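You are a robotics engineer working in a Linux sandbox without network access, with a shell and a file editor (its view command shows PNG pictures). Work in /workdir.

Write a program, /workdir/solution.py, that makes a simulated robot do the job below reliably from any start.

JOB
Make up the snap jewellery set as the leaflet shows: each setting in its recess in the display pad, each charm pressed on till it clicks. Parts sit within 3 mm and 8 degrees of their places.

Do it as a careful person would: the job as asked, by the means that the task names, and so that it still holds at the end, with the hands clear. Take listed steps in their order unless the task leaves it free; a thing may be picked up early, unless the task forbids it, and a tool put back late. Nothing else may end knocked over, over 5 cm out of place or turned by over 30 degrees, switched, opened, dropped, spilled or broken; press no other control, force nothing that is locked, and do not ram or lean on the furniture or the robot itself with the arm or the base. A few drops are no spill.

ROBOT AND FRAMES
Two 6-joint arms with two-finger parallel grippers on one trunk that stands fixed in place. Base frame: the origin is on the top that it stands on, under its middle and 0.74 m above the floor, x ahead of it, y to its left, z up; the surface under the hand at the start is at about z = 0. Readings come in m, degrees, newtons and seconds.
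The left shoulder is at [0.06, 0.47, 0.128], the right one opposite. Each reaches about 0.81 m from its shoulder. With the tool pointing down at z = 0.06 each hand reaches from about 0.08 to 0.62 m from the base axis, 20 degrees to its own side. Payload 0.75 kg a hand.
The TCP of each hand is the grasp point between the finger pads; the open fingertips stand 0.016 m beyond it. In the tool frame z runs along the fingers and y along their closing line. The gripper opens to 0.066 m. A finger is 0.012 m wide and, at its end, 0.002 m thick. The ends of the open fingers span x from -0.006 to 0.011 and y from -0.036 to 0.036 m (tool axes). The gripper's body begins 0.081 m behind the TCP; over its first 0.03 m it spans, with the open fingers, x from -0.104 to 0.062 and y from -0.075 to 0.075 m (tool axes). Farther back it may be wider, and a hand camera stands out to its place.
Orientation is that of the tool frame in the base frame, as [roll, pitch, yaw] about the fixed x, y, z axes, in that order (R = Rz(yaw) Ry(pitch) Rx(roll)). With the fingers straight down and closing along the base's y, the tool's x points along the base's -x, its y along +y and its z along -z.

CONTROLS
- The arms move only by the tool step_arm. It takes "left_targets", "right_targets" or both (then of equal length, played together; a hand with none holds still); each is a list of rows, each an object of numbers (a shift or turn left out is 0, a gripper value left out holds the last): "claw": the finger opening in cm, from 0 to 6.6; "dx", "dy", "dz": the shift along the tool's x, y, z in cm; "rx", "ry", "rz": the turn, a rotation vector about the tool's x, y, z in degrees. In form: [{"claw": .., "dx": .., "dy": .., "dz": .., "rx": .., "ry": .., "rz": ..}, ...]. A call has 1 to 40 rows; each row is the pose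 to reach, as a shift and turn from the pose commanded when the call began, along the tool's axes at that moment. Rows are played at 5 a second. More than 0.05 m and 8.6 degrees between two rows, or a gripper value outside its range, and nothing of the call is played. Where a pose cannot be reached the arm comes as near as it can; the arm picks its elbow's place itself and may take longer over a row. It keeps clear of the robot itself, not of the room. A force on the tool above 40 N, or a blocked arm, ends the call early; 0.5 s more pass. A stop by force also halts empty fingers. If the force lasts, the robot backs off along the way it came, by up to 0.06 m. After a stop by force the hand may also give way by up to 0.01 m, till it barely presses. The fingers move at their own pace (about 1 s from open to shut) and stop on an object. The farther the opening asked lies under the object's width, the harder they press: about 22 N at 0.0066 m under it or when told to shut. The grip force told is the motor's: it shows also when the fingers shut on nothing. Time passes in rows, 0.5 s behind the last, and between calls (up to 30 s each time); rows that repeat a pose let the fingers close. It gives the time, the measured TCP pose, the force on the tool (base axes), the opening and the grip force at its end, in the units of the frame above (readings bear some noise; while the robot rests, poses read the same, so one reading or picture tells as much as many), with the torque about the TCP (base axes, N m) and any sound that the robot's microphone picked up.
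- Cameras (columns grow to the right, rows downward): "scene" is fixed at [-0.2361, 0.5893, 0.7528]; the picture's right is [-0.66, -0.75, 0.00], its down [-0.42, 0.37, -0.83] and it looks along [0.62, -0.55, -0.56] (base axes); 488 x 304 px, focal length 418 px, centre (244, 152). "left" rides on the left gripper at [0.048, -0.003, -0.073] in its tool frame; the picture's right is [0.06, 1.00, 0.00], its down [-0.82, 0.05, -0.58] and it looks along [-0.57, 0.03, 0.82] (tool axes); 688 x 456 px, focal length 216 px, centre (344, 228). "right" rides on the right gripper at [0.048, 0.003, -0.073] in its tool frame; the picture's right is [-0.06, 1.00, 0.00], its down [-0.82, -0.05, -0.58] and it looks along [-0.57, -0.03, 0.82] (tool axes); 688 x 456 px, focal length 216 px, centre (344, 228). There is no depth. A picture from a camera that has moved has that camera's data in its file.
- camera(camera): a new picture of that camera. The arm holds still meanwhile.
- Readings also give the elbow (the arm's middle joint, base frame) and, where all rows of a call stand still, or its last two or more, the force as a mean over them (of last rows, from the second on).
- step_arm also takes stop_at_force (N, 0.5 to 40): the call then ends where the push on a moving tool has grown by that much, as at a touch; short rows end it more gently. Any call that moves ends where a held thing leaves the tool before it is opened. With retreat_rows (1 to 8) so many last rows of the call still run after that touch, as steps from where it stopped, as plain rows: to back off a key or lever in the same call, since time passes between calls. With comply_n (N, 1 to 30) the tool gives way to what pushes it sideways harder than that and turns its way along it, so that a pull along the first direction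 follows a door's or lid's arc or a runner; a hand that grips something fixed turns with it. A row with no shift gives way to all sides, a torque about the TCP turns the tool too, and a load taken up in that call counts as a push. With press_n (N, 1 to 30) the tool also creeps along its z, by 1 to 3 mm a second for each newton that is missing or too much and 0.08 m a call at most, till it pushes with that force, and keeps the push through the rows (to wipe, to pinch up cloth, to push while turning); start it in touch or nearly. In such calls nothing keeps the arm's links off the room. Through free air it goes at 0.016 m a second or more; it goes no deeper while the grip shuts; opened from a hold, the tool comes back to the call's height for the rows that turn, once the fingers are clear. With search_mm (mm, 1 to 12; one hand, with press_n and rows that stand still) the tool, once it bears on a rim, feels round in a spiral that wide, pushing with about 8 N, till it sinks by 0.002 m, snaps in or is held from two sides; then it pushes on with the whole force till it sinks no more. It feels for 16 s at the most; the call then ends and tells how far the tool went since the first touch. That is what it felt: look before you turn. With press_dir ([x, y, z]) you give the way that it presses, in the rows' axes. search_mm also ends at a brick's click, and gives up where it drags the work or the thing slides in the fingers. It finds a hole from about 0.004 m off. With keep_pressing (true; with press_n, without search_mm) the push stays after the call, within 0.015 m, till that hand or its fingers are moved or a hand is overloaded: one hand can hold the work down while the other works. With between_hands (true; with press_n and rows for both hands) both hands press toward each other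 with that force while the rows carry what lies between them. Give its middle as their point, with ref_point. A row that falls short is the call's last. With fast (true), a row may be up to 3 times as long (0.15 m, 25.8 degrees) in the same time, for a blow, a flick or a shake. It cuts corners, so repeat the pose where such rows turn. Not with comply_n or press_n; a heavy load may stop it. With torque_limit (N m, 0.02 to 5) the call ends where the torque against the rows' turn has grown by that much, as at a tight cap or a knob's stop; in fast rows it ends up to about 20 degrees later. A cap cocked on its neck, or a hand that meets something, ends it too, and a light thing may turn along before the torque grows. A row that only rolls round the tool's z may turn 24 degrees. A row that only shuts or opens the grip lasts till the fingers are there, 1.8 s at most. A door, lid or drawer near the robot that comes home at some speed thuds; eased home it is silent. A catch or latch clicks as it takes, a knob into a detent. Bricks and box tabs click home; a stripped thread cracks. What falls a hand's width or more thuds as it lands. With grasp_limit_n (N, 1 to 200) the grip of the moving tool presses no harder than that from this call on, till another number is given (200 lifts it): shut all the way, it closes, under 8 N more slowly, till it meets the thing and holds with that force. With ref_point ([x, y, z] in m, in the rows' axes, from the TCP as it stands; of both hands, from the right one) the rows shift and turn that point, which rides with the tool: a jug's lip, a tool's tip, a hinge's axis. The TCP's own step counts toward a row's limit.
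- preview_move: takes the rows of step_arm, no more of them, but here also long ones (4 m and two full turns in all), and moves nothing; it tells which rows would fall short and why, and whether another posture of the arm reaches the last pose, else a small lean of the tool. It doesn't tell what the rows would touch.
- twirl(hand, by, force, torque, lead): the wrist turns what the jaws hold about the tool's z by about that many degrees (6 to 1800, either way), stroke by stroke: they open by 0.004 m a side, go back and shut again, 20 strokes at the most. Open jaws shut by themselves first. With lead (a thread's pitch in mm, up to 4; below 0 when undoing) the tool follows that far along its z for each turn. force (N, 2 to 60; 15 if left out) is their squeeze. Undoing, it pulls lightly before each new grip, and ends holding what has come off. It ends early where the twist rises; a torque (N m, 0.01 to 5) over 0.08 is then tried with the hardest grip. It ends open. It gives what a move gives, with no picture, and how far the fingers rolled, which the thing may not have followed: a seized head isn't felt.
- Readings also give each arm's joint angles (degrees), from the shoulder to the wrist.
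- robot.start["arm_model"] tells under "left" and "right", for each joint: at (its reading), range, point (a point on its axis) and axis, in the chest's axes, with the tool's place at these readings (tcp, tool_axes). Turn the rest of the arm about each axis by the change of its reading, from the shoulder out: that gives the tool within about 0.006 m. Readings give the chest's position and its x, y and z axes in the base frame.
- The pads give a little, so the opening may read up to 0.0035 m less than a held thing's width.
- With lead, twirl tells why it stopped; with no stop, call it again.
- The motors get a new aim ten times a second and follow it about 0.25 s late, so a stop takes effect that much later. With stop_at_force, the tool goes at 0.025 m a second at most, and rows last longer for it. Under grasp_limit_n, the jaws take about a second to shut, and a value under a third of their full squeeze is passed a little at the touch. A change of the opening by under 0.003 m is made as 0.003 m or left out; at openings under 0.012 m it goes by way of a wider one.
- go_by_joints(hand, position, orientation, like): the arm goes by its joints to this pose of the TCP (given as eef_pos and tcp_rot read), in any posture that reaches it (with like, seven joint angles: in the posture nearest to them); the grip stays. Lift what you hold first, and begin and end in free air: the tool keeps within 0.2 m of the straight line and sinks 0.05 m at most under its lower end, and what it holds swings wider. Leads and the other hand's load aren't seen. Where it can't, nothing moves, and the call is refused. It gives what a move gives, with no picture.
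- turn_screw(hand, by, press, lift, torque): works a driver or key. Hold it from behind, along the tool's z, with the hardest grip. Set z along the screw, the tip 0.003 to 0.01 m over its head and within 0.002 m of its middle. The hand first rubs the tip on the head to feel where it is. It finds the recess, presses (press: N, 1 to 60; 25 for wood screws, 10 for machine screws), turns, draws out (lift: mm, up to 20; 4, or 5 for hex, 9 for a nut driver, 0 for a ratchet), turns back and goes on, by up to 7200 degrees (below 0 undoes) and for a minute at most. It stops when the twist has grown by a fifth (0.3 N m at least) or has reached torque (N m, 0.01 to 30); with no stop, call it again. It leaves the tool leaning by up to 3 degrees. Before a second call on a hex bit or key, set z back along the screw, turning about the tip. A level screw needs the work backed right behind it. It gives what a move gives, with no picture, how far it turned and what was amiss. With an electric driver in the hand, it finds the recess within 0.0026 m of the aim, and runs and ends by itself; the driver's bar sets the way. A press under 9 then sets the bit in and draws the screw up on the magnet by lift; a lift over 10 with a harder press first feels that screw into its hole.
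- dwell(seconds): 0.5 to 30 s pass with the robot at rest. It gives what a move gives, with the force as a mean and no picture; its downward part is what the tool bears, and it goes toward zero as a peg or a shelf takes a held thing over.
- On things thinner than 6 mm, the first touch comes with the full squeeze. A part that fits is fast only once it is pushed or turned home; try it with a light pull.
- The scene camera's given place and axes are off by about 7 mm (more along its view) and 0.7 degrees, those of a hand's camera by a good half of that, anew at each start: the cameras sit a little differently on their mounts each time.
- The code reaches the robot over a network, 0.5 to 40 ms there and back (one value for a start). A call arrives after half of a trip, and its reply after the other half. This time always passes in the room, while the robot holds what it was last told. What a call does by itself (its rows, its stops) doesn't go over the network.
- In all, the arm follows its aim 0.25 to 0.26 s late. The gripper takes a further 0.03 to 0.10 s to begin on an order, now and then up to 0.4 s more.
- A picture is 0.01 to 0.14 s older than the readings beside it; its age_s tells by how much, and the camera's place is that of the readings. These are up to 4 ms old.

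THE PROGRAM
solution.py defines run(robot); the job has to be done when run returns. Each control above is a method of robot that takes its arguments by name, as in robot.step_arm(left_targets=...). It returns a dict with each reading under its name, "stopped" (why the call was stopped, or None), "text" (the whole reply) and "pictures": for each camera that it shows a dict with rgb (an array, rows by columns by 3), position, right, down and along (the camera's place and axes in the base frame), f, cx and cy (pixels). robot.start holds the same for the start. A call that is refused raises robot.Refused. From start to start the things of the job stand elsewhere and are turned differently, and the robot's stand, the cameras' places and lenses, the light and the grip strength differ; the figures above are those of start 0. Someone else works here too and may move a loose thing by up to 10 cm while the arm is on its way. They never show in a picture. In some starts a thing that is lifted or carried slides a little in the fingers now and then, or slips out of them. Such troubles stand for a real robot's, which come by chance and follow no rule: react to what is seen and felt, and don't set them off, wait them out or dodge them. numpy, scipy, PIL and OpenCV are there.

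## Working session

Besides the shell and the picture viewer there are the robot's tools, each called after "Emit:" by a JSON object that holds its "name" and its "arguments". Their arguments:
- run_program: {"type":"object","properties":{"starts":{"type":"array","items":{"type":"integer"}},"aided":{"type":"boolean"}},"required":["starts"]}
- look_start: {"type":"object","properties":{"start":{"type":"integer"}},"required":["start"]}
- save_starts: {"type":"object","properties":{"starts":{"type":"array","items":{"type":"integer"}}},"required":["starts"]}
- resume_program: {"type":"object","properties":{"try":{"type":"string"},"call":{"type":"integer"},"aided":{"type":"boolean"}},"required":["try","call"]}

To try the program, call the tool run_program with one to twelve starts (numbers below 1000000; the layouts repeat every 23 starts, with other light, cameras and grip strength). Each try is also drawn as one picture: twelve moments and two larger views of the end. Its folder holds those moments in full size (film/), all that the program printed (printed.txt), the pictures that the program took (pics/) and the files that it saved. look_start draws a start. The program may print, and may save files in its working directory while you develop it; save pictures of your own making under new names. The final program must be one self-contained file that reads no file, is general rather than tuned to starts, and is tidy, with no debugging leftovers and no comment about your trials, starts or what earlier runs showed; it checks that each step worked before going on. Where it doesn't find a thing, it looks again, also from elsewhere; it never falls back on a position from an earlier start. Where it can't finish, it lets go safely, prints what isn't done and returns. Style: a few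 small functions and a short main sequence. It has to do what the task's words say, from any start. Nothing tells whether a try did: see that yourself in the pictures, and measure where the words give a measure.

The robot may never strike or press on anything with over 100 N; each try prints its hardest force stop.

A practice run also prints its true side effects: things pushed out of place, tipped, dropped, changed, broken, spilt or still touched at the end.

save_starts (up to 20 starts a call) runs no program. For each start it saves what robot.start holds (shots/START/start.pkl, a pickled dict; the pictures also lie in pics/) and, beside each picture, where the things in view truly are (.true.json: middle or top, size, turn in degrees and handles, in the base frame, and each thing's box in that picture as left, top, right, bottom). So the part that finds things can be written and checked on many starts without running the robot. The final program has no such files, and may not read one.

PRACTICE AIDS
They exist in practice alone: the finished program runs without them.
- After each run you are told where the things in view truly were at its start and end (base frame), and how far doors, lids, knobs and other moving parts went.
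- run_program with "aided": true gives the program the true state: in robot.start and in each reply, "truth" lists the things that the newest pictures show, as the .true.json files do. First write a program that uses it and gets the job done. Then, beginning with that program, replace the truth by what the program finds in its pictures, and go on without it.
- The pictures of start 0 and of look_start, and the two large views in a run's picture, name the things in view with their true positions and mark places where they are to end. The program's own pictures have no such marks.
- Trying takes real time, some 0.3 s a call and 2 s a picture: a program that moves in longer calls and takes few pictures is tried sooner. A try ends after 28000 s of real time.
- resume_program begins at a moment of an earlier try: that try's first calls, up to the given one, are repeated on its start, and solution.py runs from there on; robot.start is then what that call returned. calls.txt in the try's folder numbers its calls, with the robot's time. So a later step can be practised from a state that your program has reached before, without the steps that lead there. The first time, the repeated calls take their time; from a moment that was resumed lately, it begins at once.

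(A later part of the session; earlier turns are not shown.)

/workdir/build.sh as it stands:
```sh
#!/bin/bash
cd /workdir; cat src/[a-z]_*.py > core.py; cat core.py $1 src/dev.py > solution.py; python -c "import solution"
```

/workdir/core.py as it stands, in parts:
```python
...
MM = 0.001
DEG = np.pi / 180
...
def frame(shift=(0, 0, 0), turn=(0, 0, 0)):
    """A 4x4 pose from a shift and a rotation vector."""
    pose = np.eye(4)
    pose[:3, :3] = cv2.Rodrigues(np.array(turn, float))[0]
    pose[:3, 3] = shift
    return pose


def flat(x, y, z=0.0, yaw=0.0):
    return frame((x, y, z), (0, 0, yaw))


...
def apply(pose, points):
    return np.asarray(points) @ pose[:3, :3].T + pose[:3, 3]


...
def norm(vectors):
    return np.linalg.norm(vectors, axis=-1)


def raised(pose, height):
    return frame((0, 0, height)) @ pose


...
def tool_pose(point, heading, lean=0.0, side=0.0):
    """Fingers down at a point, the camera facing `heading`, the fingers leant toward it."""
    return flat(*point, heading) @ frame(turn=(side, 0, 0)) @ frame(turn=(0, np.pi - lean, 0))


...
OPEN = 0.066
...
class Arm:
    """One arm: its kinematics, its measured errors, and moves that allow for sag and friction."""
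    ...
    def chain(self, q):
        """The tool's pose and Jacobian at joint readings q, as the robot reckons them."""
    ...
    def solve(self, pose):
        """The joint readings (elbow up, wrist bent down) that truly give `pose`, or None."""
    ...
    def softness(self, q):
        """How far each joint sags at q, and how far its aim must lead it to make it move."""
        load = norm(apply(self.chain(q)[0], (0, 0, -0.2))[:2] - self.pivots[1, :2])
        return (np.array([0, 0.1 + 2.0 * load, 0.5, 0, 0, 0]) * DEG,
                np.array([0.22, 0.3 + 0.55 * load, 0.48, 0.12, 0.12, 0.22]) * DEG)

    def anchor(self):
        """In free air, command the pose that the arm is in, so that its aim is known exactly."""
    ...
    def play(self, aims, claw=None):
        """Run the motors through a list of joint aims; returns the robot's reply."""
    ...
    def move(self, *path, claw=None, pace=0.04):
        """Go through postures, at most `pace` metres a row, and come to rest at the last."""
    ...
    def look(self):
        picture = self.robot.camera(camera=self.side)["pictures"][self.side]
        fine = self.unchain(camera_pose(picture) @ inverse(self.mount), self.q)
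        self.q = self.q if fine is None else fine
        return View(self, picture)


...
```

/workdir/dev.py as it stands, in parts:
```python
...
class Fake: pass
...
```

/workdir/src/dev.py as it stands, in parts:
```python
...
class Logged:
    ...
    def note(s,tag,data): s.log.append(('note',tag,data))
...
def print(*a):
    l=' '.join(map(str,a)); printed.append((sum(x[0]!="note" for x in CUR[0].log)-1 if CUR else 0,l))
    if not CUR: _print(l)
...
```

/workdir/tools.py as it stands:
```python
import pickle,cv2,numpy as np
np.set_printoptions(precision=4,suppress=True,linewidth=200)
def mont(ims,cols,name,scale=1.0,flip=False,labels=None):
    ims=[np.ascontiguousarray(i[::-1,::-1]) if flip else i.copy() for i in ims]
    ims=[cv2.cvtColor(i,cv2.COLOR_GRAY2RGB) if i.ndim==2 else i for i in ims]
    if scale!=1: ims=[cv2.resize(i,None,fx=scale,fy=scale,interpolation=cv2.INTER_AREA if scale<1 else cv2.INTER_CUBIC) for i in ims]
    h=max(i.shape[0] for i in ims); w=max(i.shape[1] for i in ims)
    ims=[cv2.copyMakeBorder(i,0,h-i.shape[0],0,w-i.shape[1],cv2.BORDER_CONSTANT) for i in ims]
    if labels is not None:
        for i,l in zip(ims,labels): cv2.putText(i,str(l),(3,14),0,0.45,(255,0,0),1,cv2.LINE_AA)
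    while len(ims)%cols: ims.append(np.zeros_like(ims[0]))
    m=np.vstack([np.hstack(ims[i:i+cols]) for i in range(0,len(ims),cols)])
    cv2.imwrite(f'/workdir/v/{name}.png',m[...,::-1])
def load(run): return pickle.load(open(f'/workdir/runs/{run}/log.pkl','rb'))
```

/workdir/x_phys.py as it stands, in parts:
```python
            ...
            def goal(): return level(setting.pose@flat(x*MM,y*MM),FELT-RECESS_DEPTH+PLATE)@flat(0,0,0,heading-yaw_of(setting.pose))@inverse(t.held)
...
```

View /workdir/start0/pics/000_scene.png

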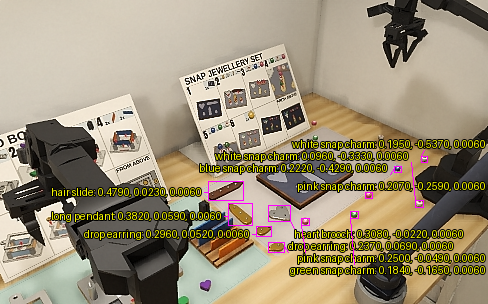

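View /workdir/runs/012_start1/film.png

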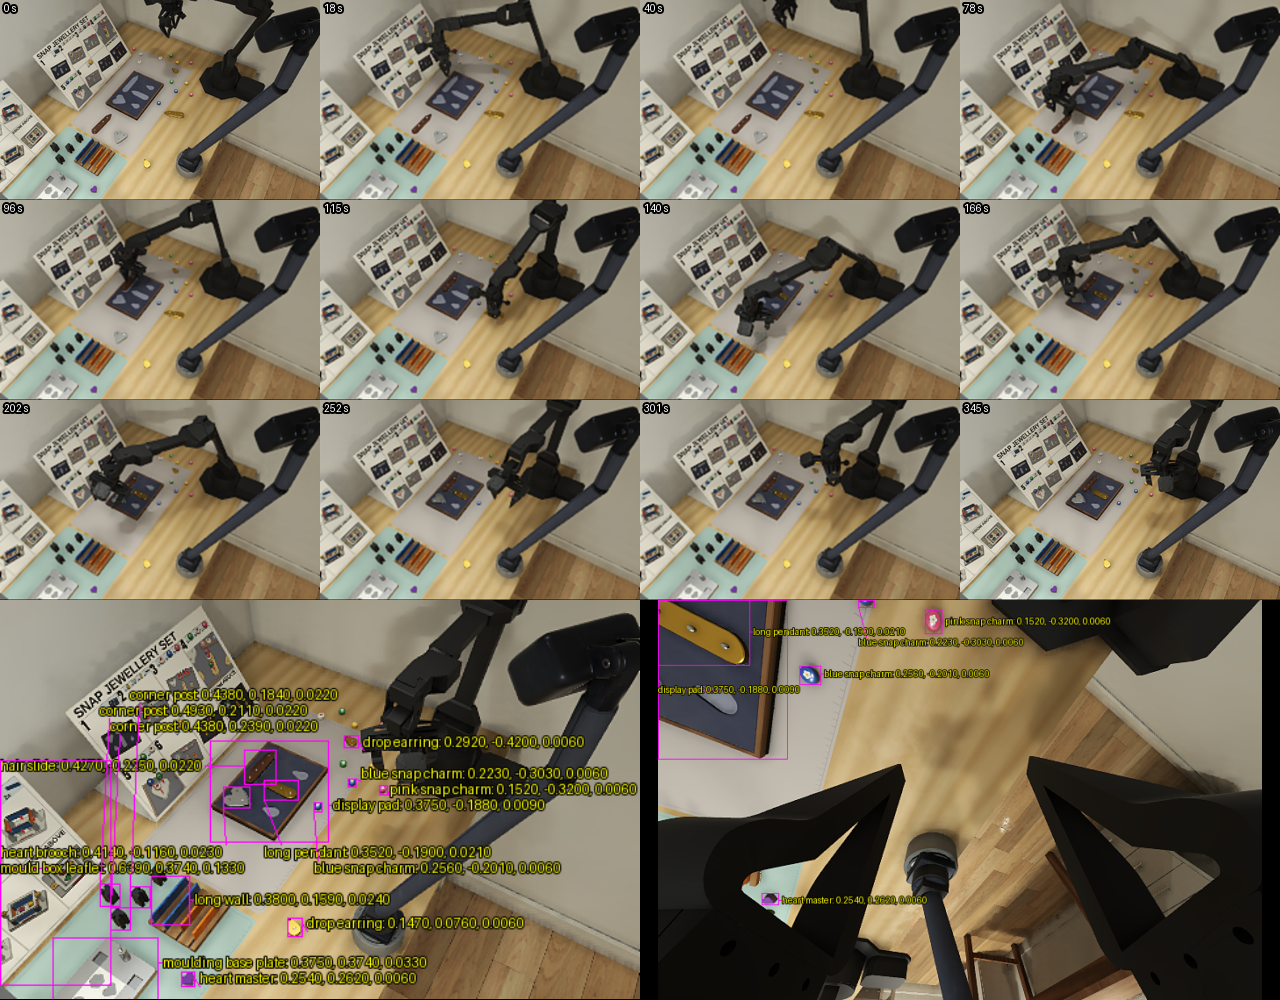

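```bash
cd /workdir && cat runs/012_start1/printed.txt | head -40; ls runs/012_start1/pics | head; find . -name detail.txt | head; cat lay.py; cat t20.py t21.py
```

```text
[21] calib right 9 0.19
[43]    found slide [0.408 0.053 0.   ] 0.91
[43]    found pendant [ 0.137 -0.203  0.   ] 0.93
[43]    found heart [0.305 0.016 0.   ] 0.88
[43]    found earring [ 0.285 -0.427  0.   ] 0.92
[43]    found earring [0.138 0.072 0.   ] 0.83
[43]    found pink [ 0.151 -0.329  0.   ] 0.46
[43]    found pink [ 0.558 -0.452  0.   ] 0.41
[43]    found pink [ 0.246 -0.515  0.   ] 0.38
[43]    found white [ 0.504 -0.437  0.   ] 0.34
[43]    found white [ 0.399 -0.465  0.   ] 0.34
[43]    found white [ 0.478 -0.385  0.   ] 0.32
[43]    found blue [ 0.222 -0.312  0.   ] 0.33
[43]    found blue [ 0.254 -0.208  0.   ] 0.26
[43]    found green [ 0.268 -0.351  0.   ] 0.38
[43]    found green [ 0.361 -0.507  0.   ] 0.36
[43]    found yellow [ 0.203 -0.379  0.   ] 0.46
[43]    found yellow [ 0.308 -0.48   0.   ] 0.44
[43] slide right -7 [0.408 0.053]
[45]    sight slide 85 0.82
[53]    sight slide 65 0.77
[56]    pad 174 0.59 [-0.2  0.6]
[56]    sight slide 74 0.87
[56]    held [-0.4 -0.  -0.1] [39.7  1.  24.6]
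[60]    down [ 0.4 -0.1  0.7] 3.4
[65]    pad 244 0.74 [0.4 0.1]
[65]    sight slide 51 0.49
[65]    seated 1.0 [-0.2  0.5]
[65] pendant right 0 [ 0.137 -0.203]
[67]    sight pendant 58 0.71
[72]    sight pendant 49 0.77
[75]    pad 195 0.57 [-0.3 -0.9]
[75]    sight pendant 56 0.89
[75]    held [ 0.3 -0.  -0. ] [28.1  0.6 19.3]
[80]    down [-0.  -0.1  0.5] 5.7
[85]    pad 306 0.78 [0.1 0. ]
[85]    sight pendant 73 0.89
[85]    seated 0.7 [-0.5 -0.5]
[85] heart right 0 [0.305 0.016]
[87]    sight heart 55 0.81
000_left.json
000_left.png
000_right.json
000_right.png
000_scene.json
000_scene.png
003_right.json
003_right.png
006_right.json
006_right.png
import pickle,json,numpy as np
for s in range(26):
    d=pickle.load(open(f'shots/{s}/start.pkl','rb'))
    t=json.load(open(f'shots/{s}/pics/000_scene.true.json'))['things']
    names={}
    for f in ('scene','right','left'):
        for x in json.load(open(f'shots/{s}/pics/000_{f}.true.json'))['things']:
            names[(x['name'],tuple(x['centre']))]=x
    am=d['arm_model']
    print(s,len(names),'shR',am['right']['point'][1],'shL',am['left']['point'][1],'chest',d['chest position'],'R',d['right_eef_pos'],'L',d['left_eef_pos'],'f',d['pictures']['right']['f'],d['pictures']['right']['rgb'].shape,d['pictures']['scene']['rgb'].shape)
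    print('    ',' '.join(f"{x['name'].split()[0]}({x['centre'][0]:.2f},{x['centre'][1]:.2f}"+(f",{x['yaw']:.0f})" if 'charm' not in x['name'] else ')') for x in names.values()))
from dev import *
np.set_printoptions(precision=2,floatmode='fixed',sign=' ')
ALL=[]
for run in('011_start0','011_start23','012_start1','012_start2','012_start3','012_start6','012_start8'):
    A,O=aims(run); X=[]
    for i,q0,As,q,r in O:
        if len(As)>=6 and norm(As[-1]-As[-3])<1e-6 and abs(r['right_contact_force'][2])<3.5 and not r['stopped']:
            d=As[-3]-As[-5]; P,J=A.chain(q); w=apply(P,(0,0,-0.2)); el=np.array(r['right_elbow'])
            X.append(np.r_[(q-As[-1])/DEG,np.where(abs(d)>0.5*DEG,np.sign(d),0),norm(w[:2]-A.pivots[1,:2]),norm(w[:2]-el[:2]),J[2,4],J[2,3],np.cos(q[5]),np.sin(q[5]),r['right_grip_width']])
    X=np.array(X); ALL.append(X); out=[]
    for j in range(6):
        k=X[:,6+j]!=0; M=np.c_[np.ones(k.sum()),-X[k,6+j]]; c=np.linalg.lstsq(M,X[k,j],rcond=None)[0]; out.append(f'{c[0]:5.2f} {c[1]:4.2f} ({(X[k,j]-M@c).std():.2f})')
    print(run,len(X),' | '.join(out))
X=np.vstack(ALL)
for j,cols in((0,[12]),(1,[12,14]),(2,[13,14]),(3,[15,17]),(4,[14,16]),(5,[17])):
    k=X[:,6+j]!=0; s=-X[k,6+j]; M=np.c_[np.ones(k.sum()),X[k][:,cols],s,s*X[k,cols[0]]]; c=np.linalg.lstsq(M,X[k,j],rcond=None)[0]; print(j,cols,c,(X[k,j]-M@c).std().round(2),X[k][:,cols].mean(0),X[k][:,cols].std(0))
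from dev import *
np.set_printoptions(precision=2,floatmode='fixed',sign=' ')
for run in('012_start6','012_start2'):
    A,O=aims(run); X=[]
    for i,q0,As,q,r in O:
        if len(As)>=6 and norm(As[-1]-As[-3])<1e-6 and abs(r['right_contact_force'][2])<3.5 and not r['stopped']:
            d=As[-3]-As[-5]; s=np.where(abs(d)>0.5*DEG,np.sign(d),np.nan); sag,lead=A.softness(q)
            X.append(np.r_[i,(q-As[-1]-sag+s*lead)/DEG])
    X=np.array(X)
    for ch in np.array_split(X,10): print(int(ch[0,0]),np.nanmean(ch[:,1:],0),np.nanstd(ch[:,1:],0))
    print([i for i,l in enumerate([l for l in load(run) if l[0]!='note']) if l[0]=='go_by_joints'])
L=[l for l in load('012_start2') if l[0]!='note']
print(L[69][2]['text'][-900:])
```

```bash
cd /workdir && cat fric.py | head -30; cat > x_fine.py <<'EOF'
def run(robot):
    R,L=Arm(robot,'right'),Arm(robot,'left')
    R.anchor(); rng=np.random.default_rng(1); out=[]
    for t in range(24):
        p=np.array([rng.uniform(.3,.44),rng.uniform(-.3,-.1),0.075]); head=rng.uniform(-100,160)*DEG
        pose=tool_pose(p,head,rng.uniform(-5,5)*DEG); goal=R.solve(pose)
        if goal is None: continue
        R.move(R.solve(raised(pose,0.04)))
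        above=goal.copy(); above[1]+=0.006/R.chain(goal)[1][2,1]
        R.move(above,pace=0.015); rec=[(R.q-above,R.aim-above,np.zeros(6))]
        var=t%4
        aim=R.aim.copy()
        for k in range(6):
            mask=np.array([1,0,0,1,1,1]) if var==3 else np.array([0,0,0,1,1,1])
            miss=(above-R.q)*mask
            if k==0:
                way=np.where(miss>=0,1,-1)*mask; sag,lead=R.softness(R.q)
                aim=np.where(mask,above-sag+way*lead,aim)
            else: aim=aim+miss
            back=aim-way*1.2*DEG
            rows={0:[back,back,aim,aim],1:[back,back,*np.linspace(back,aim,5)[1:],aim],2:[back-way*1.5*DEG,back-way*1.5*DEG,back,aim,aim],3:[back,back,*np.linspace(back,aim,5)[1:],aim]}[var]
            R.play(rows); rec.append((R.q-above,R.aim-above,way))
        aim=aim.copy(); sag,lead=R.softness(R.q); aim[1]+=goal[1]-R.q[1]
        R.play(list(np.linspace(R.aim,aim,5)[1:])+[aim]); rec.append((R.q-goal,R.aim-goal,way))
        R.play([aim]*5); rec.append((R.q-goal,R.aim-goal,way))
        out.append((var,goal,rec))
    robot.note('fine',out)
    # staircases of the wrist joints
    st=[]
    for j in (4,3,0,5):
        for s in (1,-1):
            for k in range(14):
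                aim=R.aim.copy(); aim[j]+=s*0.08*DEG; R.play([aim]); st.append((j,s,R.aim[j],R.q[j]))
    robot.note('stairs',st)
    # the right hand seen from the left camera
    L.anchor()
    c=np.array([0.33,-0.03,0.2])
    lp=frame((0.33,0.13,0.3))@flat(0,0,0,-np.pi/2)@frame(turn=(0,np.pi-35*DEG,0))
    for lp in (tool_pose((0.33,0.1,0.23),np.pi/2,-40*DEG),tool_pose((0.33,0.1,0.23),np.pi/2,-30*DEG),tool_pose((0.33,0.1,0.23),np.pi/2,-20*DEG)):
        q=L.solve(lp)
        if q is not None: break
    print('!!! left',q)
    L.move(q,claw=OPEN)
    for head in (0,45,90,180):
        q=R.solve(tool_pose((0.33,-0.09,0.17),head*DEG))
        if q is None: continue
        for w in (0.03,):
            R.move(q,claw=w); R.play([R.aim]*4); robot.note('rq',R.q); L.look(); R.look()
EOF
./build.sh x_fine.py
```

```text
import numpy as np, pickle, time
from scipy.spatial.transform import Rotation as Rot
J6=[0,1,3,4,5,6]
def fk(am,q):
    T=np.eye(4); ax=[];pt=[]
    for k,j in enumerate(J6):
        a=np.array(am['axis'][j]); a/=np.linalg.norm(a); p=np.array(am['point'][j])+[0,0,0.128]
        ax.append(T[:3,:3]@a); pt.append(T[:3,:3]@p+T[:3,3])
        S=np.eye(4); S[:3,:3]=Rot.from_rotvec(a*np.radians(q[k]-am['at'][j])).as_matrix(); S[:3,3]=p-S[:3,:3]@p; T=T@S
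    E=np.eye(4); E[:3,:3]=Rot.from_matrix(np.array(am['tool_axes']).T).as_matrix(); E[:3,3]=np.array(am['tcp'])+[0,0,0.128]
    return T@E,np.array(ax),np.array(pt)
def ik(am,G,q):
    q=np.array(q,float)
    for _ in range(30):
        T,ax,pt=fk(am,q); e=np.r_[G[:3,3]-T[:3,3],Rot.from_matrix(G[:3,:3]@T[:3,:3].T).as_rotvec()]
        q+=np.degrees(np.linalg.solve(np.c_[np.cross(ax,T[:3,3]-pt),ax].T,e))
    return q
def run(robot):
    am=robot.start['arm_model']['right']; log=[('start',None,robot.start,None)]
    for P in ([0.40,-0.19,0.07],):
        r=robot.go_by_joints(hand='right',position=P,orientation=[180,0,180])
        cmd=np.eye(4); cmd[:3,:3]=np.diag([-1.,1,-1]); cmd[:3,3]=P
        q0=ik(am,cmd,np.array(r['right_joint angles'])[J6])
        def send(qs,tag):
            nonlocal cmd
            rows=[]
            for q in qs:
                G=fk(am,q)[0]; D=np.linalg.inv(cmd)@G; v=Rot.from_matrix(D[:3,:3]).as_rotvec(degrees=True)
                rows.append(dict(zip(('dx','dy','dz','rx','ry','rz'),map(float,np.r_[D[:3,3]*100,v]))))
            r=robot.step_arm(right_targets=rows); cmd=G
```

Emit:
{"name": "run_program", "arguments": {"starts": [0,1,3]}}

```text
start 0: the program ran to its end; ended at 510 s after 354 calls; force stops 0; side effects: none; picture: runs/013_start0/film.png
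truly, at the start (base frame, m): hair slide middle [0.479, 0.023, 0.006], turned -94.0 degrees; long pendant middle [0.382, 0.059, 0.006], turned -93.0 degrees; heart brooch middle [0.308, -0.022, 0.006], turned -88.0 degrees; drop earring middle [0.237, 0.069, 0.006], turned -23.0 degrees; drop earring middle [0.296, 0.052, 0.006], turned 165.0 degrees; pink snap charm middle [0.207, -0.259, 0.006], turned -89.0 degrees; white snap charm middle [0.096, -0.333, 0.006], turned 21.0 degrees; blue snap charm middle [0.412, -0.377, 0.006], turned 175.0 degrees; pink snap charm middle [0.564, -0.446, 0.006], turned -162.0 degrees; green snap charm middle [0.496, -0.373, 0.006], turned 27.0 degrees; white snap charm middle [0.195, -0.537, 0.006], turned 66.0 degrees; pink snap charm middle [0.25, -0.049, 0.006], turned 146.0 degrees; blue snap charm middle [0.222, -0.429, 0.006], turned 148.0 degrees; green snap charm middle [0.184, -0.165, 0.006], turned -11.0 degrees; white snap charm middle [0.355, -0.543, 0.006], turned -116.0 degrees; yellow snap charm middle [0.313, -0.487, 0.006], turned -149.0 degrees
truly, at the end (base frame, m): hair slide middle [0.479, 0.023, 0.006], turned -94.0 degrees; long pendant middle [0.382, 0.059, 0.006], turned -93.0 degrees; heart brooch middle [0.308, -0.022, 0.006], turned -88.0 degrees; drop earring middle [0.237, 0.069, 0.006], turned -23.0 degrees; drop earring middle [0.296, 0.052, 0.006], turned 165.0 degrees; pink snap charm middle [0.207, -0.259, 0.006], turned -89.0 degrees; white snap charm middle [0.096, -0.333, 0.006], turned 21.0 degrees; blue snap charm middle [0.412, -0.377, 0.006], turned 175.0 degrees; pink snap charm middle [0.564, -0.446, 0.006], turned -162.0 degrees; green snap charm middle [0.496, -0.373,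 0.006], turned 27.0 degrees; white snap charm middle [0.195, -0.537, 0.006], turned 66.0 degrees; pink snap charm middle [0.25, -0.049, 0.006], turned 146.0 degrees; blue snap charm middle [0.222, -0.429, 0.006], turned 148.0 degrees; green snap charm middle [0.184, -0.165, 0.006], turned -11.0 degrees; white snap charm middle [0.355, -0.543, 0.006], turned -116.0 degrees; yellow snap charm middle [0.252, -0.384, 0.006], turned -77.0 degrees
354 !!! left None
354 !!! .py", line 1237, in run
    L.move(q,claw=OPEN)
    ~~~~~~^^^^^^^^^^^^^
  File "solution.py", line 213, in move
    sag, lead = self.softness(goal)
                ~~~~~~~~~~~~~^^^^^^
  File "solution.py", line 175, in softness
    load = norm(apply(self.chain(q)[0], (0, 0, -0.2))[:2] - self.pivots[1, :2])
                      ~~~~~~~~~~^^^
  File "solution.py", line 117, in chain
    for axis, pivot, angle in zip(self.axes, self.pivots, q - self.home):
                                                          ~~^~~~~~~~~~~
TypeError: unsupported operand type(s) for -: 'NoneType' and 'float'

real 583 cpu 4 calls 357

start 1: the program ran to its end; ended at 504 s after 354 calls; force stops 0; side effects: none; picture: runs/013_start1/film.png
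truly, at the start (base frame, m): hair slide middle [0.41, 0.018, 0.006], turned -95.0 degrees; long pendant middle [0.167, -0.184, 0.006], turned -70.0 degrees; heart brooch middle [0.305, 0.036, 0.006], turned -165.0 degrees; drop earring middle [0.147, 0.076, 0.006], turned -123.0 degrees; drop earring middle [0.292, -0.42, 0.006], turned -104.0 degrees; pink snap charm middle [0.152, -0.32, 0.006], turned -154.0 degrees; white snap charm middle [0.399, -0.457, 0.006], turned -90.0 degrees; blue snap charm middle [0.256, -0.201, 0.006], turned 172.0 degrees; pink snap charm middle [0.248, -0.508, 0.006], turned -135.0 degrees; green snap charm middle [0.269, -0.343, 0.006], turned -102.0 degrees; white snap charm middle [0.478, -0.378, 0.006], turned 166.0 degrees; pink snap charm middle [0.559, -0.445, 0.006], turned 17.0 degrees; blue snap charm middle [0.223, -0.303, 0.006], turned -23.0 degrees; green snap charm middle [0.361, -0.5, 0.006], turned 140.0 degrees; white snap charm middle [0.504, -0.43, 0.006], turned 155.0 degrees; yellow snap charm middle [0.204, -0.371, 0.006], turned 64.0 degrees
truly, at the end (base frame, m): hair slide middle [0.41, 0.018, 0.006], turned -95.0 degrees; long pendant middle [0.167, -0.184, 0.006], turned -70.0 degrees; heart brooch middle [0.305, 0.036, 0.006], turned -165.0 degrees; drop earring middle [0.147, 0.076, 0.006], turned -123.0 degrees; drop earring middle [0.292, -0.42, 0.006], turned -104.0 degrees; pink snap charm middle [0.152, -0.32, 0.006], turned -154.0 degrees; blue snap charm middle [0.256, -0.201, 0.006], turned 172.0 degrees; pink snap charm middle [0.248, -0.508, 0.006], turned -135.0 degrees; green snap charm middle [0.269, -0.343, 0.006], turned -102.0 degrees; white snap charm middle [0.478, -0.378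, 0.006], turned 166.0 degrees; pink snap charm middle [0.559, -0.445, 0.006], turned 17.0 degrees; blue snap charm middle [0.223, -0.303, 0.006], turned -23.0 degrees; white snap charm middle [0.504, -0.43, 0.006], turned 155.0 degrees; yellow snap charm middle [0.204, -0.371, 0.006], turned 64.0 degrees; yellow snap charm middle [0.309, -0.473, 0.006], turned -74.0 degrees; display pad middle [0.375, -0.188, 0.009], turned -90.0 degrees
354 !!! left None
354 !!! .py", line 1237, in run
    L.move(q,claw=OPEN)
    ~~~~~~^^^^^^^^^^^^^
  File "solution.py", line 213, in move
    sag, lead = self.softness(goal)
                ~~~~~~~~~~~~~^^^^^^
  File "solution.py", line 175, in softness
    load = norm(apply(self.chain(q)[0], (0, 0, -0.2))[:2] - self.pivots[1, :2])
                      ~~~~~~~~~~^^^
  File "solution.py", line 117, in chain
    for axis, pivot, angle in zip(self.axes, self.pivots, q - self.home):
                                                          ~~^~~~~~~~~~~
TypeError: unsupported operand type(s) for -: 'NoneType' and 'float'

real 576 cpu 4 calls 357

start 3: the program ran to its end; ended at 503 s after 354 calls; force stops 0; side effects: none; picture: runs/013_start3/film.png
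truly, at the start (base frame, m): hair slide middle [0.222, -0.027, 0.006], turned 177.0 degrees; long pendant middle [0.404, 0.07, 0.006], turned -86.0 degrees; heart brooch middle [0.363, 0.003, 0.006], turned -90.0 degrees; drop earring middle [0.221, 0.066, 0.006], turned -175.0 degrees; drop earring middle [0.317, 0.07, 0.006], turned -85.0 degrees; pink snap charm middle [0.236, -0.247, 0.006], turned 5.0 degrees; white snap charm middle [0.563, -0.443, 0.006], turned -141.0 degrees; blue snap charm middle [0.357, -0.348, 0.006], turned 81.0 degrees; pink snap charm middle [0.391, -0.502, 0.006], turned 146.0 degrees; green snap charm middle [0.177, -0.238, 0.006], turned -85.0 degrees; white snap charm middle [0.318, -0.381, 0.006], turned -126.0 degrees; pink snap charm middle [0.472, -0.347, 0.006], turned -164.0 degrees; blue snap charm middle [0.213, -0.172, 0.006], turned -20.0 degrees; green snap charm middle [0.233, -0.375, 0.006], turned 79.0 degrees; white snap charm middle [0.318, -0.463, 0.006], turned 45.0 degrees; yellow snap charm middle [0.172, -0.352, 0.006], turned 44.0 degrees
truly, at the end (base frame, m): hair slide middle [0.222, -0.027, 0.006], turned 177.0 degrees; long pendant middle [0.404, 0.07, 0.006], turned -86.0 degrees; heart brooch middle [0.363, 0.003, 0.006], turned -90.0 degrees; drop earring middle [0.221, 0.066, 0.006], turned -175.0 degrees; drop earring middle [0.317, 0.07, 0.006], turned -85.0 degrees; pink snap charm middle [0.236, -0.247, 0.006], turned 5.0 degrees; white snap charm middle [0.563, -0.443, 0.006], turned -141.0 degrees; blue snap charm middle [0.357, -0.348, 0.006], turned 81.0 degrees; pink snap charm middle [0.391, -0.502, 0.006], turned 146.0 degrees; green snap charm middle [0.177, -0.238, 0.006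], turned -85.0 degrees; white snap charm middle [0.318, -0.381, 0.006], turned -126.0 degrees; pink snap charm middle [0.472, -0.347, 0.006], turned -164.0 degrees; blue snap charm middle [0.213, -0.172, 0.006], turned -20.0 degrees; green snap charm middle [0.233, -0.375, 0.006], turned 79.0 degrees; yellow snap charm middle [0.172, -0.352, 0.006], turned 44.0 degrees; yellow snap charm middle [0.25, -0.314, 0.006], turned -176.0 degrees
354 !!! left None
354 !!! .py", line 1237, in run
    L.move(q,claw=OPEN)
    ~~~~~~^^^^^^^^^^^^^
  File "solution.py", line 213, in move
    sag, lead = self.softness(goal)
                ~~~~~~~~~~~~~^^^^^^
  File "solution.py", line 175, in softness
    load = norm(apply(self.chain(q)[0], (0, 0, -0.2))[:2] - self.pivots[1, :2])
                      ~~~~~~~~~~^^^
  File "solution.py", line 117, in chain
    for axis, pivot, angle in zip(self.axes, self.pivots, q - self.home):
                                                          ~~^~~~~~~~~~~
TypeError: unsupported operand type(s) for -: 'NoneType' and 'float'

real 577 cpu 5 calls 357
```

```bash
cd /workdir && cat > t22.py <<'EOF'
from dev import *
np.set_printoptions(precision=2,floatmode='fixed',sign=' ')
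A={v:[] for v in range(4)}
for run in('013_start0','013_start1','013_start3'):
    L=load(run); out=[l[2] for l in L if l[1]=='fine'][0]
    for n,(var,goal,rec) in enumerate(out):
        A[var].append([r[0]/DEG for r in rec])
        if run[-1]=='1' and n<4:
            print('var',var,goal/DEG,rec[1][2])
            for e,a,w in rec: print('   ',e/DEG,a/DEG)
for v in A:
    X=np.array(A[v]); print('var',v,len(X)); print(np.sqrt((X**2).mean(0)))
for run in('013_start0','013_start1'):
  st=np.array([l[2] for l in load(run) if l[1]=='stairs'][0])
  for j in(4,3,0,5):
    k=st[:,0]==j; print(j,(st[k,3]-st[k,3][0])/DEG)
EOF
python t22.py
```

```text
var 0 [ 50.82  28.49  78.76  -4.23  74.55 114.48] [ 0  0  0  1  1  1]
    [ 0.15 -0.00  0.03 -0.02 -0.06 -0.02] [-0.22 -0.50 -0.02 -0.03 -0.12  0.22]
    [ 0.08  0.06  0.18  0.29  0.14 -0.15] [-0.22 -0.50 -0.02  0.12  0.12  0.22]
    [ 0.14  0.06  0.28 -0.35 -0.33  0.18] [-0.22 -0.50 -0.02 -0.17 -0.02  0.37]
    [ 0.09  0.13  0.23  0.00  0.14 -0.06] [-0.22 -0.50 -0.02  0.18  0.31  0.18]
    [ 0.08  0.13  0.32  0.05 -0.08  0.03] [-0.22 -0.50 -0.02  0.18  0.17  0.24]
    [ 0.06  0.11  0.45  0.17  0.31 -0.11] [-0.22 -0.50 -0.02  0.12  0.24  0.21]
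    [ 0.11  0.20  0.38 -0.04 -0.15  0.19] [-0.22 -0.50 -0.02 -0.04 -0.07  0.33]
    [ 0.04 -0.29  0.41 -0.01 -0.10  0.14] [-0.22 -0.69 -0.02 -0.04 -0.07  0.33]
    [ 0.05 -0.19  0.30 -0.06  0.04  0.15] [-0.22 -0.69 -0.02 -0.04 -0.07  0.33]
var 1 [ 42.37  10.84 106.23  -1.02  63.21 -72.42] [ 0  0  0 -1  1  1]
    [-0.00 -0.08  0.15  0.03 -0.13 -0.12] [-0.06 -0.35 -0.02 -0.04 -0.12  0.22]
    [-0.01  0.11  0.19 -0.12 -0.10 -0.07] [-0.06 -0.35 -0.02 -0.12  0.12  0.22]
    [ 0.00  0.07  0.28  0.13  0.20 -0.16] [-0.06 -0.35 -0.02 -0.00  0.22  0.29]
    [ 0.03  0.18  0.20 -0.01 -0.20  0.13] [-0.06 -0.35 -0.02 -0.13  0.02  0.44]
    [-0.02  0.20  0.27  0.06 -0.11 -0.15] [-0.06 -0.35 -0.02 -0.12  0.22  0.31]
    [-0.01  0.20  0.35  0.08  0.22  0.05] [-0.06 -0.35 -0.02 -0.17  0.33  0.46]
    [-0.01  0.22  0.35 -0.02 -0.08 -0.01] [-0.06 -0.35 -0.02 -0.26  0.11  0.42]
    [-0.01 -0.39  0.38 -0.03 -0.09  0.10] [-0.06 -0.57 -0.02 -0.26  0.11  0.42]
    [-0.01 -0.39  0.43 -0.03 -0.14  0.10] [-0.06 -0.57 -0.02 -0.26  0.11  0.42]
var 2 [ 28.78   7.44 110.98   0.35  61.44 -67.35] [ 0  0  0 -1  1  1]
    [ 0.07 -0.02  0.19  0.16 -0.47 -0.08] [-0.08 -0.32 -0.02 -0.07 -0.12  0.02]
    [ 0.08  0.16  0.19  0.12  0.02 -0.36] [-0.08 -0.32 -0.02 -0.12  0.12  0.22]
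    [ 0.10  0.14  0.24 -0.41  0.18  0.41] [-0.08 -0.32 -0.02 -0.24  0.10  0.58]
    [ 0.07  0.17  0.23  0.17 -0.16 -0.10] [-0.08 -0.32 -0.02  0.18 -0.08  0.17]
    [ 0.07  0.19  0.22  0.07 -0.13 -0.15] [-0.08 -0.32 -0.02  0.00  0.08  0.27]
    [ 0.06  0.14  0.34  0.05  0.01 -0.05] [-0.08 -0.32 -0.02 -0.07  0.21  0.42]
    [ 0.07  0.17  0.35 -0.01  0.11 -0.11] [-0.08 -0.32 -0.02 -0.12  0.20  0.47]
    [ 0.06  0.07  0.25 -0.03  0.34 -0.12] [-0.08 -0.49 -0.02 -0.12  0.20  0.47]
    [ 0.03  0.08  0.24 -0.03  0.34 -0.04] [-0.08 -0.49 -0.02 -0.12  0.20  0.47]
var 3 [ 48.64  19.94  92.56   0.52  67.67  69.56] [ 1  0  0 -1  1  1]
    [-0.07 -0.07  0.11  0.07 -0.18 -0.16] [ 0.07 -0.43 -0.02 -0.10 -0.12  0.13]
    [-0.18 -0.03  0.26  0.20 -0.11 -0.22] [ 0.22 -0.43 -0.02 -0.12  0.12  0.22]
    [-0.13  0.06  0.42  0.08 -0.09 -0.03] [ 0.40 -0.43 -0.02 -0.32  0.23  0.44]
    [ 0.06  0.05  0.45 -0.13  0.13  0.15] [ 0.53 -0.43 -0.02 -0.40  0.32  0.46]
    [ 0.03  0.24  0.30  0.11  0.07  0.02] [ 0.46 -0.43 -0.02 -0.27  0.19  0.32]
    [ 0.05  0.24  0.34 -0.19 -0.07  0.16] [ 0.43 -0.43 -0.02 -0.38  0.12  0.30]
    [-0.15  0.28  0.31  0.17  0.16 -0.18] [ 0.38 -0.43 -0.02 -0.19  0.19  0.14]
    [-0.11 -0.34  0.45  0.20  0.07 -0.25] [ 0.38 -0.71 -0.02 -0.19  0.19  0.14]
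    [-0.10 -0.33  0.49  0.20  0.03 -0.24] [ 0.38 -0.71 -0.02 -0.19  0.19  0.14]
var 0 18
[[ 0.15  0.13  0.23  0.14  0.19  0.23]
 [ 0.07  0.14  0.27  0.17  0.21  0.25]
 [ 0.08  0.18  0.29  0.23  0.27  0.30]
 [ 0.07  0.21  0.33  0.20  0.22  0.28]
 [ 0.07  0.22  0.37  0.15  0.21  0.22]
 [ 0.06  0.24  0.37  0.22  0.26  0.33]
 [ 0.06  0.25  0.37  0.21  0.17  0.25]
 [ 0.06  0.30  0.43  0.22  0.20  0.28]
 [ 0.06  0.28  0.44  0.22  0.22  0.28]]
var 1 18
[[ 0.10  0.16  0.25  0.13  0.23  0.19]
 [ 0.06  0.16  0.36  0.18  0.23  0.26]
 [ 0.05  0.18  0.41  0.16  0.25  0.32]
 [ 0.05  0.21  0.44  0.16  0.27  0.21]
 [ 0.04  0.23  0.43  0.13  0.24  0.23]
 [ 0.05  0.24  0.46  0.17  0.28  0.30]
 [ 0.04  0.25  0.46  0.13  0.25  0.21]
 [ 0.04  0.32  0.47  0.18  0.26  0.20]
 [ 0.05  0.30  0.48  0.19  0.24  0.20]]
var 2 18
[[ 0.11  0.18  0.34  0.11  0.27  0.17]
 [ 0.08  0.18  0.38  0.15  0.23  0.24]
 [ 0.07  0.20  0.43  0.19  0.24  0.28]
 [ 0.06  0.22  0.47  0.18  0.24  0.19]
 [ 0.06  0.23  0.47  0.16  0.26  0.21]
 [ 0.06  0.25  0.49  0.16  0.28  0.18]
 [ 0.07  0.26  0.47  0.18  0.22  0.29]
 [ 0.07  0.24  0.49  0.13  0.25  0.26]
 [ 0.07  0.22  0.49  0.14  0.24  0.24]]
var 3 18
[[ 0.12  0.14  0.23  0.10  0.23  0.18]
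 [ 0.17  0.20  0.32  0.16  0.13  0.26]
 [ 0.11  0.22  0.36  0.19  0.22  0.24]
 [ 0.12  0.23  0.42  0.16  0.24  0.23]
 [ 0.11  0.26  0.42  0.15  0.25  0.14]
 [ 0.14  0.27  0.43  0.18  0.22  0.23]
 [ 0.14  0.28  0.46  0.14  0.34  0.25]
 [ 0.13  0.31  0.49  0.20  0.31  0.32]
 [ 0.15  0.29  0.50  0.20  0.33  0.31]]
4 [ 0.00 -0.02  0.02  0.02 -0.01  0.23  0.22  0.44  0.49  0.61  0.60  0.81  0.81  0.95  0.94  0.99  1.01  1.01  1.10  1.13  0.59  0.59  0.59  0.49  0.49  0.49 -0.01 -0.03]
3 [ 0.00  0.26  0.20  0.20  0.20  0.46  0.46  0.46  0.46  0.56  0.82  0.82  0.82  0.82  0.82  0.82  0.82  0.82  0.82  0.72  0.72  0.72  0.72  0.72  0.72  0.72  0.72  0.16]
0 [ 0.00  0.01 -0.00  0.01  0.14  0.15  0.24  0.24  0.30  0.31  0.31  0.28  0.28  0.65  0.68  0.68  0.69  0.69  0.69  0.69  0.68  0.68  0.67  0.51  0.49  0.48  0.45  0.43]
5 [ 0.00  0.00 -0.01  0.09  0.01 -0.00 -0.02  0.08  0.83  0.83  0.83  0.83  0.82  0.82  0.76  0.76  0.76  0.89  0.89  0.89  0.59  0.65  0.65  0.65  0.64  0.55  0.55  0.55]
4 [ 0.00 -0.02  0.08  0.06  0.04  0.18  0.15  0.90  0.90  0.93  0.93  0.93  0.93  1.14  1.28  1.29  0.88  0.88  0.86  0.86  0.86  0.86  0.45  0.43  0.43  0.44  0.44  0.44]
3 [ 0.00  0.00  0.00  0.44  0.44  0.39  0.39  0.39  0.39  0.90  0.90  0.90  0.90  0.90  0.90  0.90  0.90  0.90  0.90  0.90  0.80  0.80  0.39  0.39  0.39  0.39  0.39 -0.03]
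0 [ 0.00  0.00 -0.01 -0.01  0.01  0.02  0.16  0.18  0.28  0.27  0.38  0.40  0.56  0.58  0.60  0.60  0.60  0.62  0.62  0.62  0.61  0.61  0.61  0.60  0.47  0.45  0.43  0.28]
5 [ 0.00 -0.02 -0.02 -0.04 -0.04 -0.05  0.35  0.34  0.32  0.32  0.31  0.31  0.69  0.69  0.79  0.88  0.88  0.88  0.88  0.87  0.87  0.87  0.86  0.86  0.46  0.46  0.45  0.47]
```

```bash
cd /workdir && cat > t23.py <<'EOF'
from dev import *
np.set_printoptions(precision=2,floatmode='fixed',sign=' ')
for run in('013_start0','013_start1','013_start3'):
    L=load(run); out=[l[2] for l in L if l[1]=='fine'][0]; r0=Fake(); r0.start=L[0][2]; A=Arm(r0,'right'); X=[]; W=[]; D=[]
    for var,goal,rec in out:
        P,J=A.chain(goal); w=apply(P,(0,0,-0.2)); load_=norm(w[:2]-A.pivots[1,:2])
        e=np.array([(r[0]-r[1])/DEG for r in rec]); X.append([load_,goal[1]/DEG,goal[2]/DEG,e[0,1],e[5:7,1].mean(),e[7,1],e[0,2],e[5:7,2].mean(),e[7:,2].mean(),goal[5]/DEG,*[ (e[1:7,j]).mean() for j in(3,4,5)],*rec[1][2][3:]])
        d=rec[7][0]-rec[6][0]; d[1]=0; d1=(rec[7][0]-rec[6][0]); 
        # lateral change by lowering, not explained by the shoulder
        v=J[:3]@(rec[7][0]-rec[6][0]); s=J[:3,1]; v=v-s*v[2]/s[2]; v2=J[:3]@(rec[8][0]-rec[7][0]); D.append([*v[:2]/MM,*v2/MM])
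    X=np.array(X); print(run); print(X[np.argsort(X[:,0])][::2]); D=np.array(D); print('lowering lateral rms',np.sqrt((D**2).mean(0)))
    for j in range(3):
        M=np.c_[np.ones(len(X)),-X[:,13+j],np.cos(X[:,9]*DEG),np.sin(X[:,9]*DEG)]; c=np.linalg.lstsq(M,X[:,10+j],rcond=None)[0]; print(j+3,c,(X[:,10+j]-M@c).std().round(2))
EOF
python t23.py; grep -n "search_mm\|press_n" *.py | head
```

```text
013_start0
[[  0.32   0.58 120.07   0.37   0.44   0.30  -0.19   0.39   0.43 -37.91  -0.26   0.14   0.44   1.00  -1.00  -1.00]
 [  0.36   7.20 111.42   0.35   0.51   0.36   0.13   0.44   0.43  88.50   0.06  -0.09   0.38  -1.00   1.00  -1.00]
 [  0.38  10.86 106.27   0.55   0.59   0.24  -0.25   0.39   0.39 -72.40  -0.28   0.22   0.38   1.00  -1.00  -1.00]
 [  0.38  10.99 106.16   0.22   0.47   0.39   0.42   0.62   0.53 -39.09   0.23  -0.17  -0.29  -1.00   1.00   1.00]
 [  0.40  14.07 101.66   0.30   0.52   0.50   0.26   0.63   0.59 -84.25   0.25  -0.16  -0.24  -1.00   1.00   1.00]
 [  0.41  16.37  98.18   0.25   0.56   0.16   0.42   0.61   0.61 -26.88  -0.16  -0.28   0.32   1.00   1.00  -1.00]
 [  0.42  17.66  96.27   0.46   0.70   0.21   0.35   0.59   0.58  97.47  -0.25  -0.31   0.33   1.00   1.00  -1.00]
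 [  0.44  20.83  91.26   0.34   0.66   0.42   0.42   0.44   0.51   4.55   0.22  -0.13   0.27  -1.00   1.00  -1.00]
 [  0.46  24.54  85.38   0.38   0.72   0.31   0.26   0.51   0.80 -17.33  -0.14   0.05  -0.25   1.00  -1.00   1.00]
 [  0.48  28.48  78.81   0.30   0.73   0.38   0.40   0.71   0.86 -71.03  -0.27  -0.21  -0.30   1.00   1.00   1.00]
 [  0.48  28.53  78.66   0.20   0.64   0.46   0.77   0.71   0.55  -8.04   0.14  -0.26   0.29  -1.00   1.00  -1.00]
 [  0.50  31.49  73.63   0.20   0.70   0.45   0.56   0.72   0.76  -0.69   0.09  -0.16   0.38  -1.00   1.00  -1.00]]
lowering lateral rms [ 0.76  0.61  0.14  0.15  0.23]
3 [-0.02  0.18  0.00 -0.02] 0.06
4 [-0.04  0.13 -0.00 -0.03] 0.09
5 [ 0.01  0.32  0.05 -0.02] 0.07
013_start1
[[  0.32   0.56 120.01   0.26   0.52   0.31   0.19   0.34   0.38 -37.94   0.18  -0.21  -0.45  -1.00   1.00   1.00]
 [  0.36   7.17 111.40   0.10   0.51   0.11   0.24   0.28   0.41  88.46  -0.17  -0.19   0.34   1.00   1.00  -1.00]
 [  0.38  10.84 106.23   0.27   0.56   0.19   0.17   0.37   0.43 -72.42   0.15  -0.18  -0.39  -1.00   1.00   1.00]
 [  0.38  10.97 106.11   0.32   0.63   0.39   0.09   0.41   0.43 -39.12  -0.07  -0.33   0.20   1.00   1.00  -1.00]
 [  0.40  14.05 101.62   0.37   0.64   0.42   0.19   0.46   0.41 -84.27   0.34  -0.41  -0.57  -1.00   1.00   1.00]
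 [  0.41  16.35  98.15   0.42   0.56   0.18  -0.01   0.37   0.44 -26.90  -0.10  -0.24  -0.36   1.00   1.00   1.00]
 [  0.42  17.63  96.26   0.41   0.65   0.31   0.05   0.30   0.39  97.43   0.21   0.10   0.17  -1.00  -1.00  -1.00]
 [  0.44  20.82  91.20   0.32   0.64   0.27   0.15   0.52   0.53   4.52   0.25  -0.35  -0.49  -1.00   1.00   1.00]
 [  0.46  24.54  85.33   0.55   0.75   0.50  -0.09   0.32   0.48 -17.36   0.28   0.09  -0.44  -1.00  -1.00   1.00]
 [  0.48  28.46  78.78   0.45   0.73   0.59   0.11   0.45   0.46 -71.04   0.23  -0.09  -0.36  -1.00   1.00   1.00]
 [  0.48  28.52  78.62   0.62   0.70   0.47  -0.05   0.48   0.48  -8.07  -0.09  -0.18   0.17   1.00   1.00  -1.00]
 [  0.50  31.48  73.58   0.35   0.72   0.58   0.24   0.47   0.51  -0.72   0.14  -0.16  -0.24  -1.00   1.00   1.00]]
lowering lateral rms [ 0.72  0.60  0.10  0.12  0.30]
3 [ 0.08  0.18 -0.03  0.02] 0.06
4 [-0.04  0.17 -0.03 -0.01] 0.08
5 [-0.11  0.29  0.05  0.04] 0.1
013_start3
[[  0.32   0.54 120.10   0.41   0.48   0.44  -0.06   0.37   0.33 -37.90   0.11   0.11   0.20  -1.00  -1.00  -1.00]
 [  0.36   7.18 111.45   0.48   0.51   0.30   0.01   0.36   0.39  88.51   0.20   0.17  -0.42  -1.00  -1.00   1.00]
 [  0.38  10.82 106.31   0.00   0.51   0.55   0.47   0.47   0.43 -72.39   0.04  -0.13   0.31  -1.00   1.00  -1.00]
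 [  0.38  10.95 106.19   0.62   0.72   0.40  -0.40   0.21   0.27 -39.08   0.16   0.25   0.39  -1.00  -1.00  -1.00]
 [  0.40  14.03 101.71   0.17   0.70   0.22   0.45   0.37   0.43 -84.25   0.18   0.00  -0.22  -1.00   1.00   1.00]
 [  0.41  16.34  98.22   0.40   0.68   0.36  -0.22   0.34   0.46 -26.86   0.13   0.10  -0.38  -1.00  -1.00   1.00]
 [  0.42  17.64  96.30   0.43   0.76   0.41  -0.08   0.34   0.36  97.47  -0.06   0.07   0.31   1.00  -1.00  -1.00]
 [  0.44  20.80  91.29   0.72   0.80   0.45  -0.25   0.38   0.58   4.56   0.20   0.11   0.20  -1.00  -1.00  -1.00]
 [  0.46  24.51  85.42   0.68   0.83   0.71  -0.17   0.30   0.21 -17.32  -0.04   0.17  -0.23   1.00  -1.00   1.00]
 [  0.48  28.44  78.87   0.61   0.97   0.72  -0.14   0.33   0.43 -71.02  -0.14   0.13   0.46   1.00  -1.00  -1.00]
 [  0.48  28.50  78.70   0.78   0.93   0.63  -0.17   0.25   0.30  -8.03   0.10   0.21   0.36  -1.00  -1.00  -1.00]
 [  0.50  31.46  73.67   0.28   0.68   0.64   0.38   0.58   0.48  -0.68   0.11  -0.24  -0.25  -1.00   1.00   1.00]]
lowering lateral rms [ 0.76  0.62  0.15  0.16  0.21]
3 [ 0.01  0.12  0.01  0.02] 0.06
4 [-0.00  0.13  0.03 -0.02] 0.07
5 [ 0.02  0.31 -0.04 -0.01] 0.1
x_phys.py:22:                r=robot.step_arm(right_targets=[{}]*3,press_n=12,search_mm=4); R.read(r); R.anchored=False; c=say(R,'search',r,P)
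```

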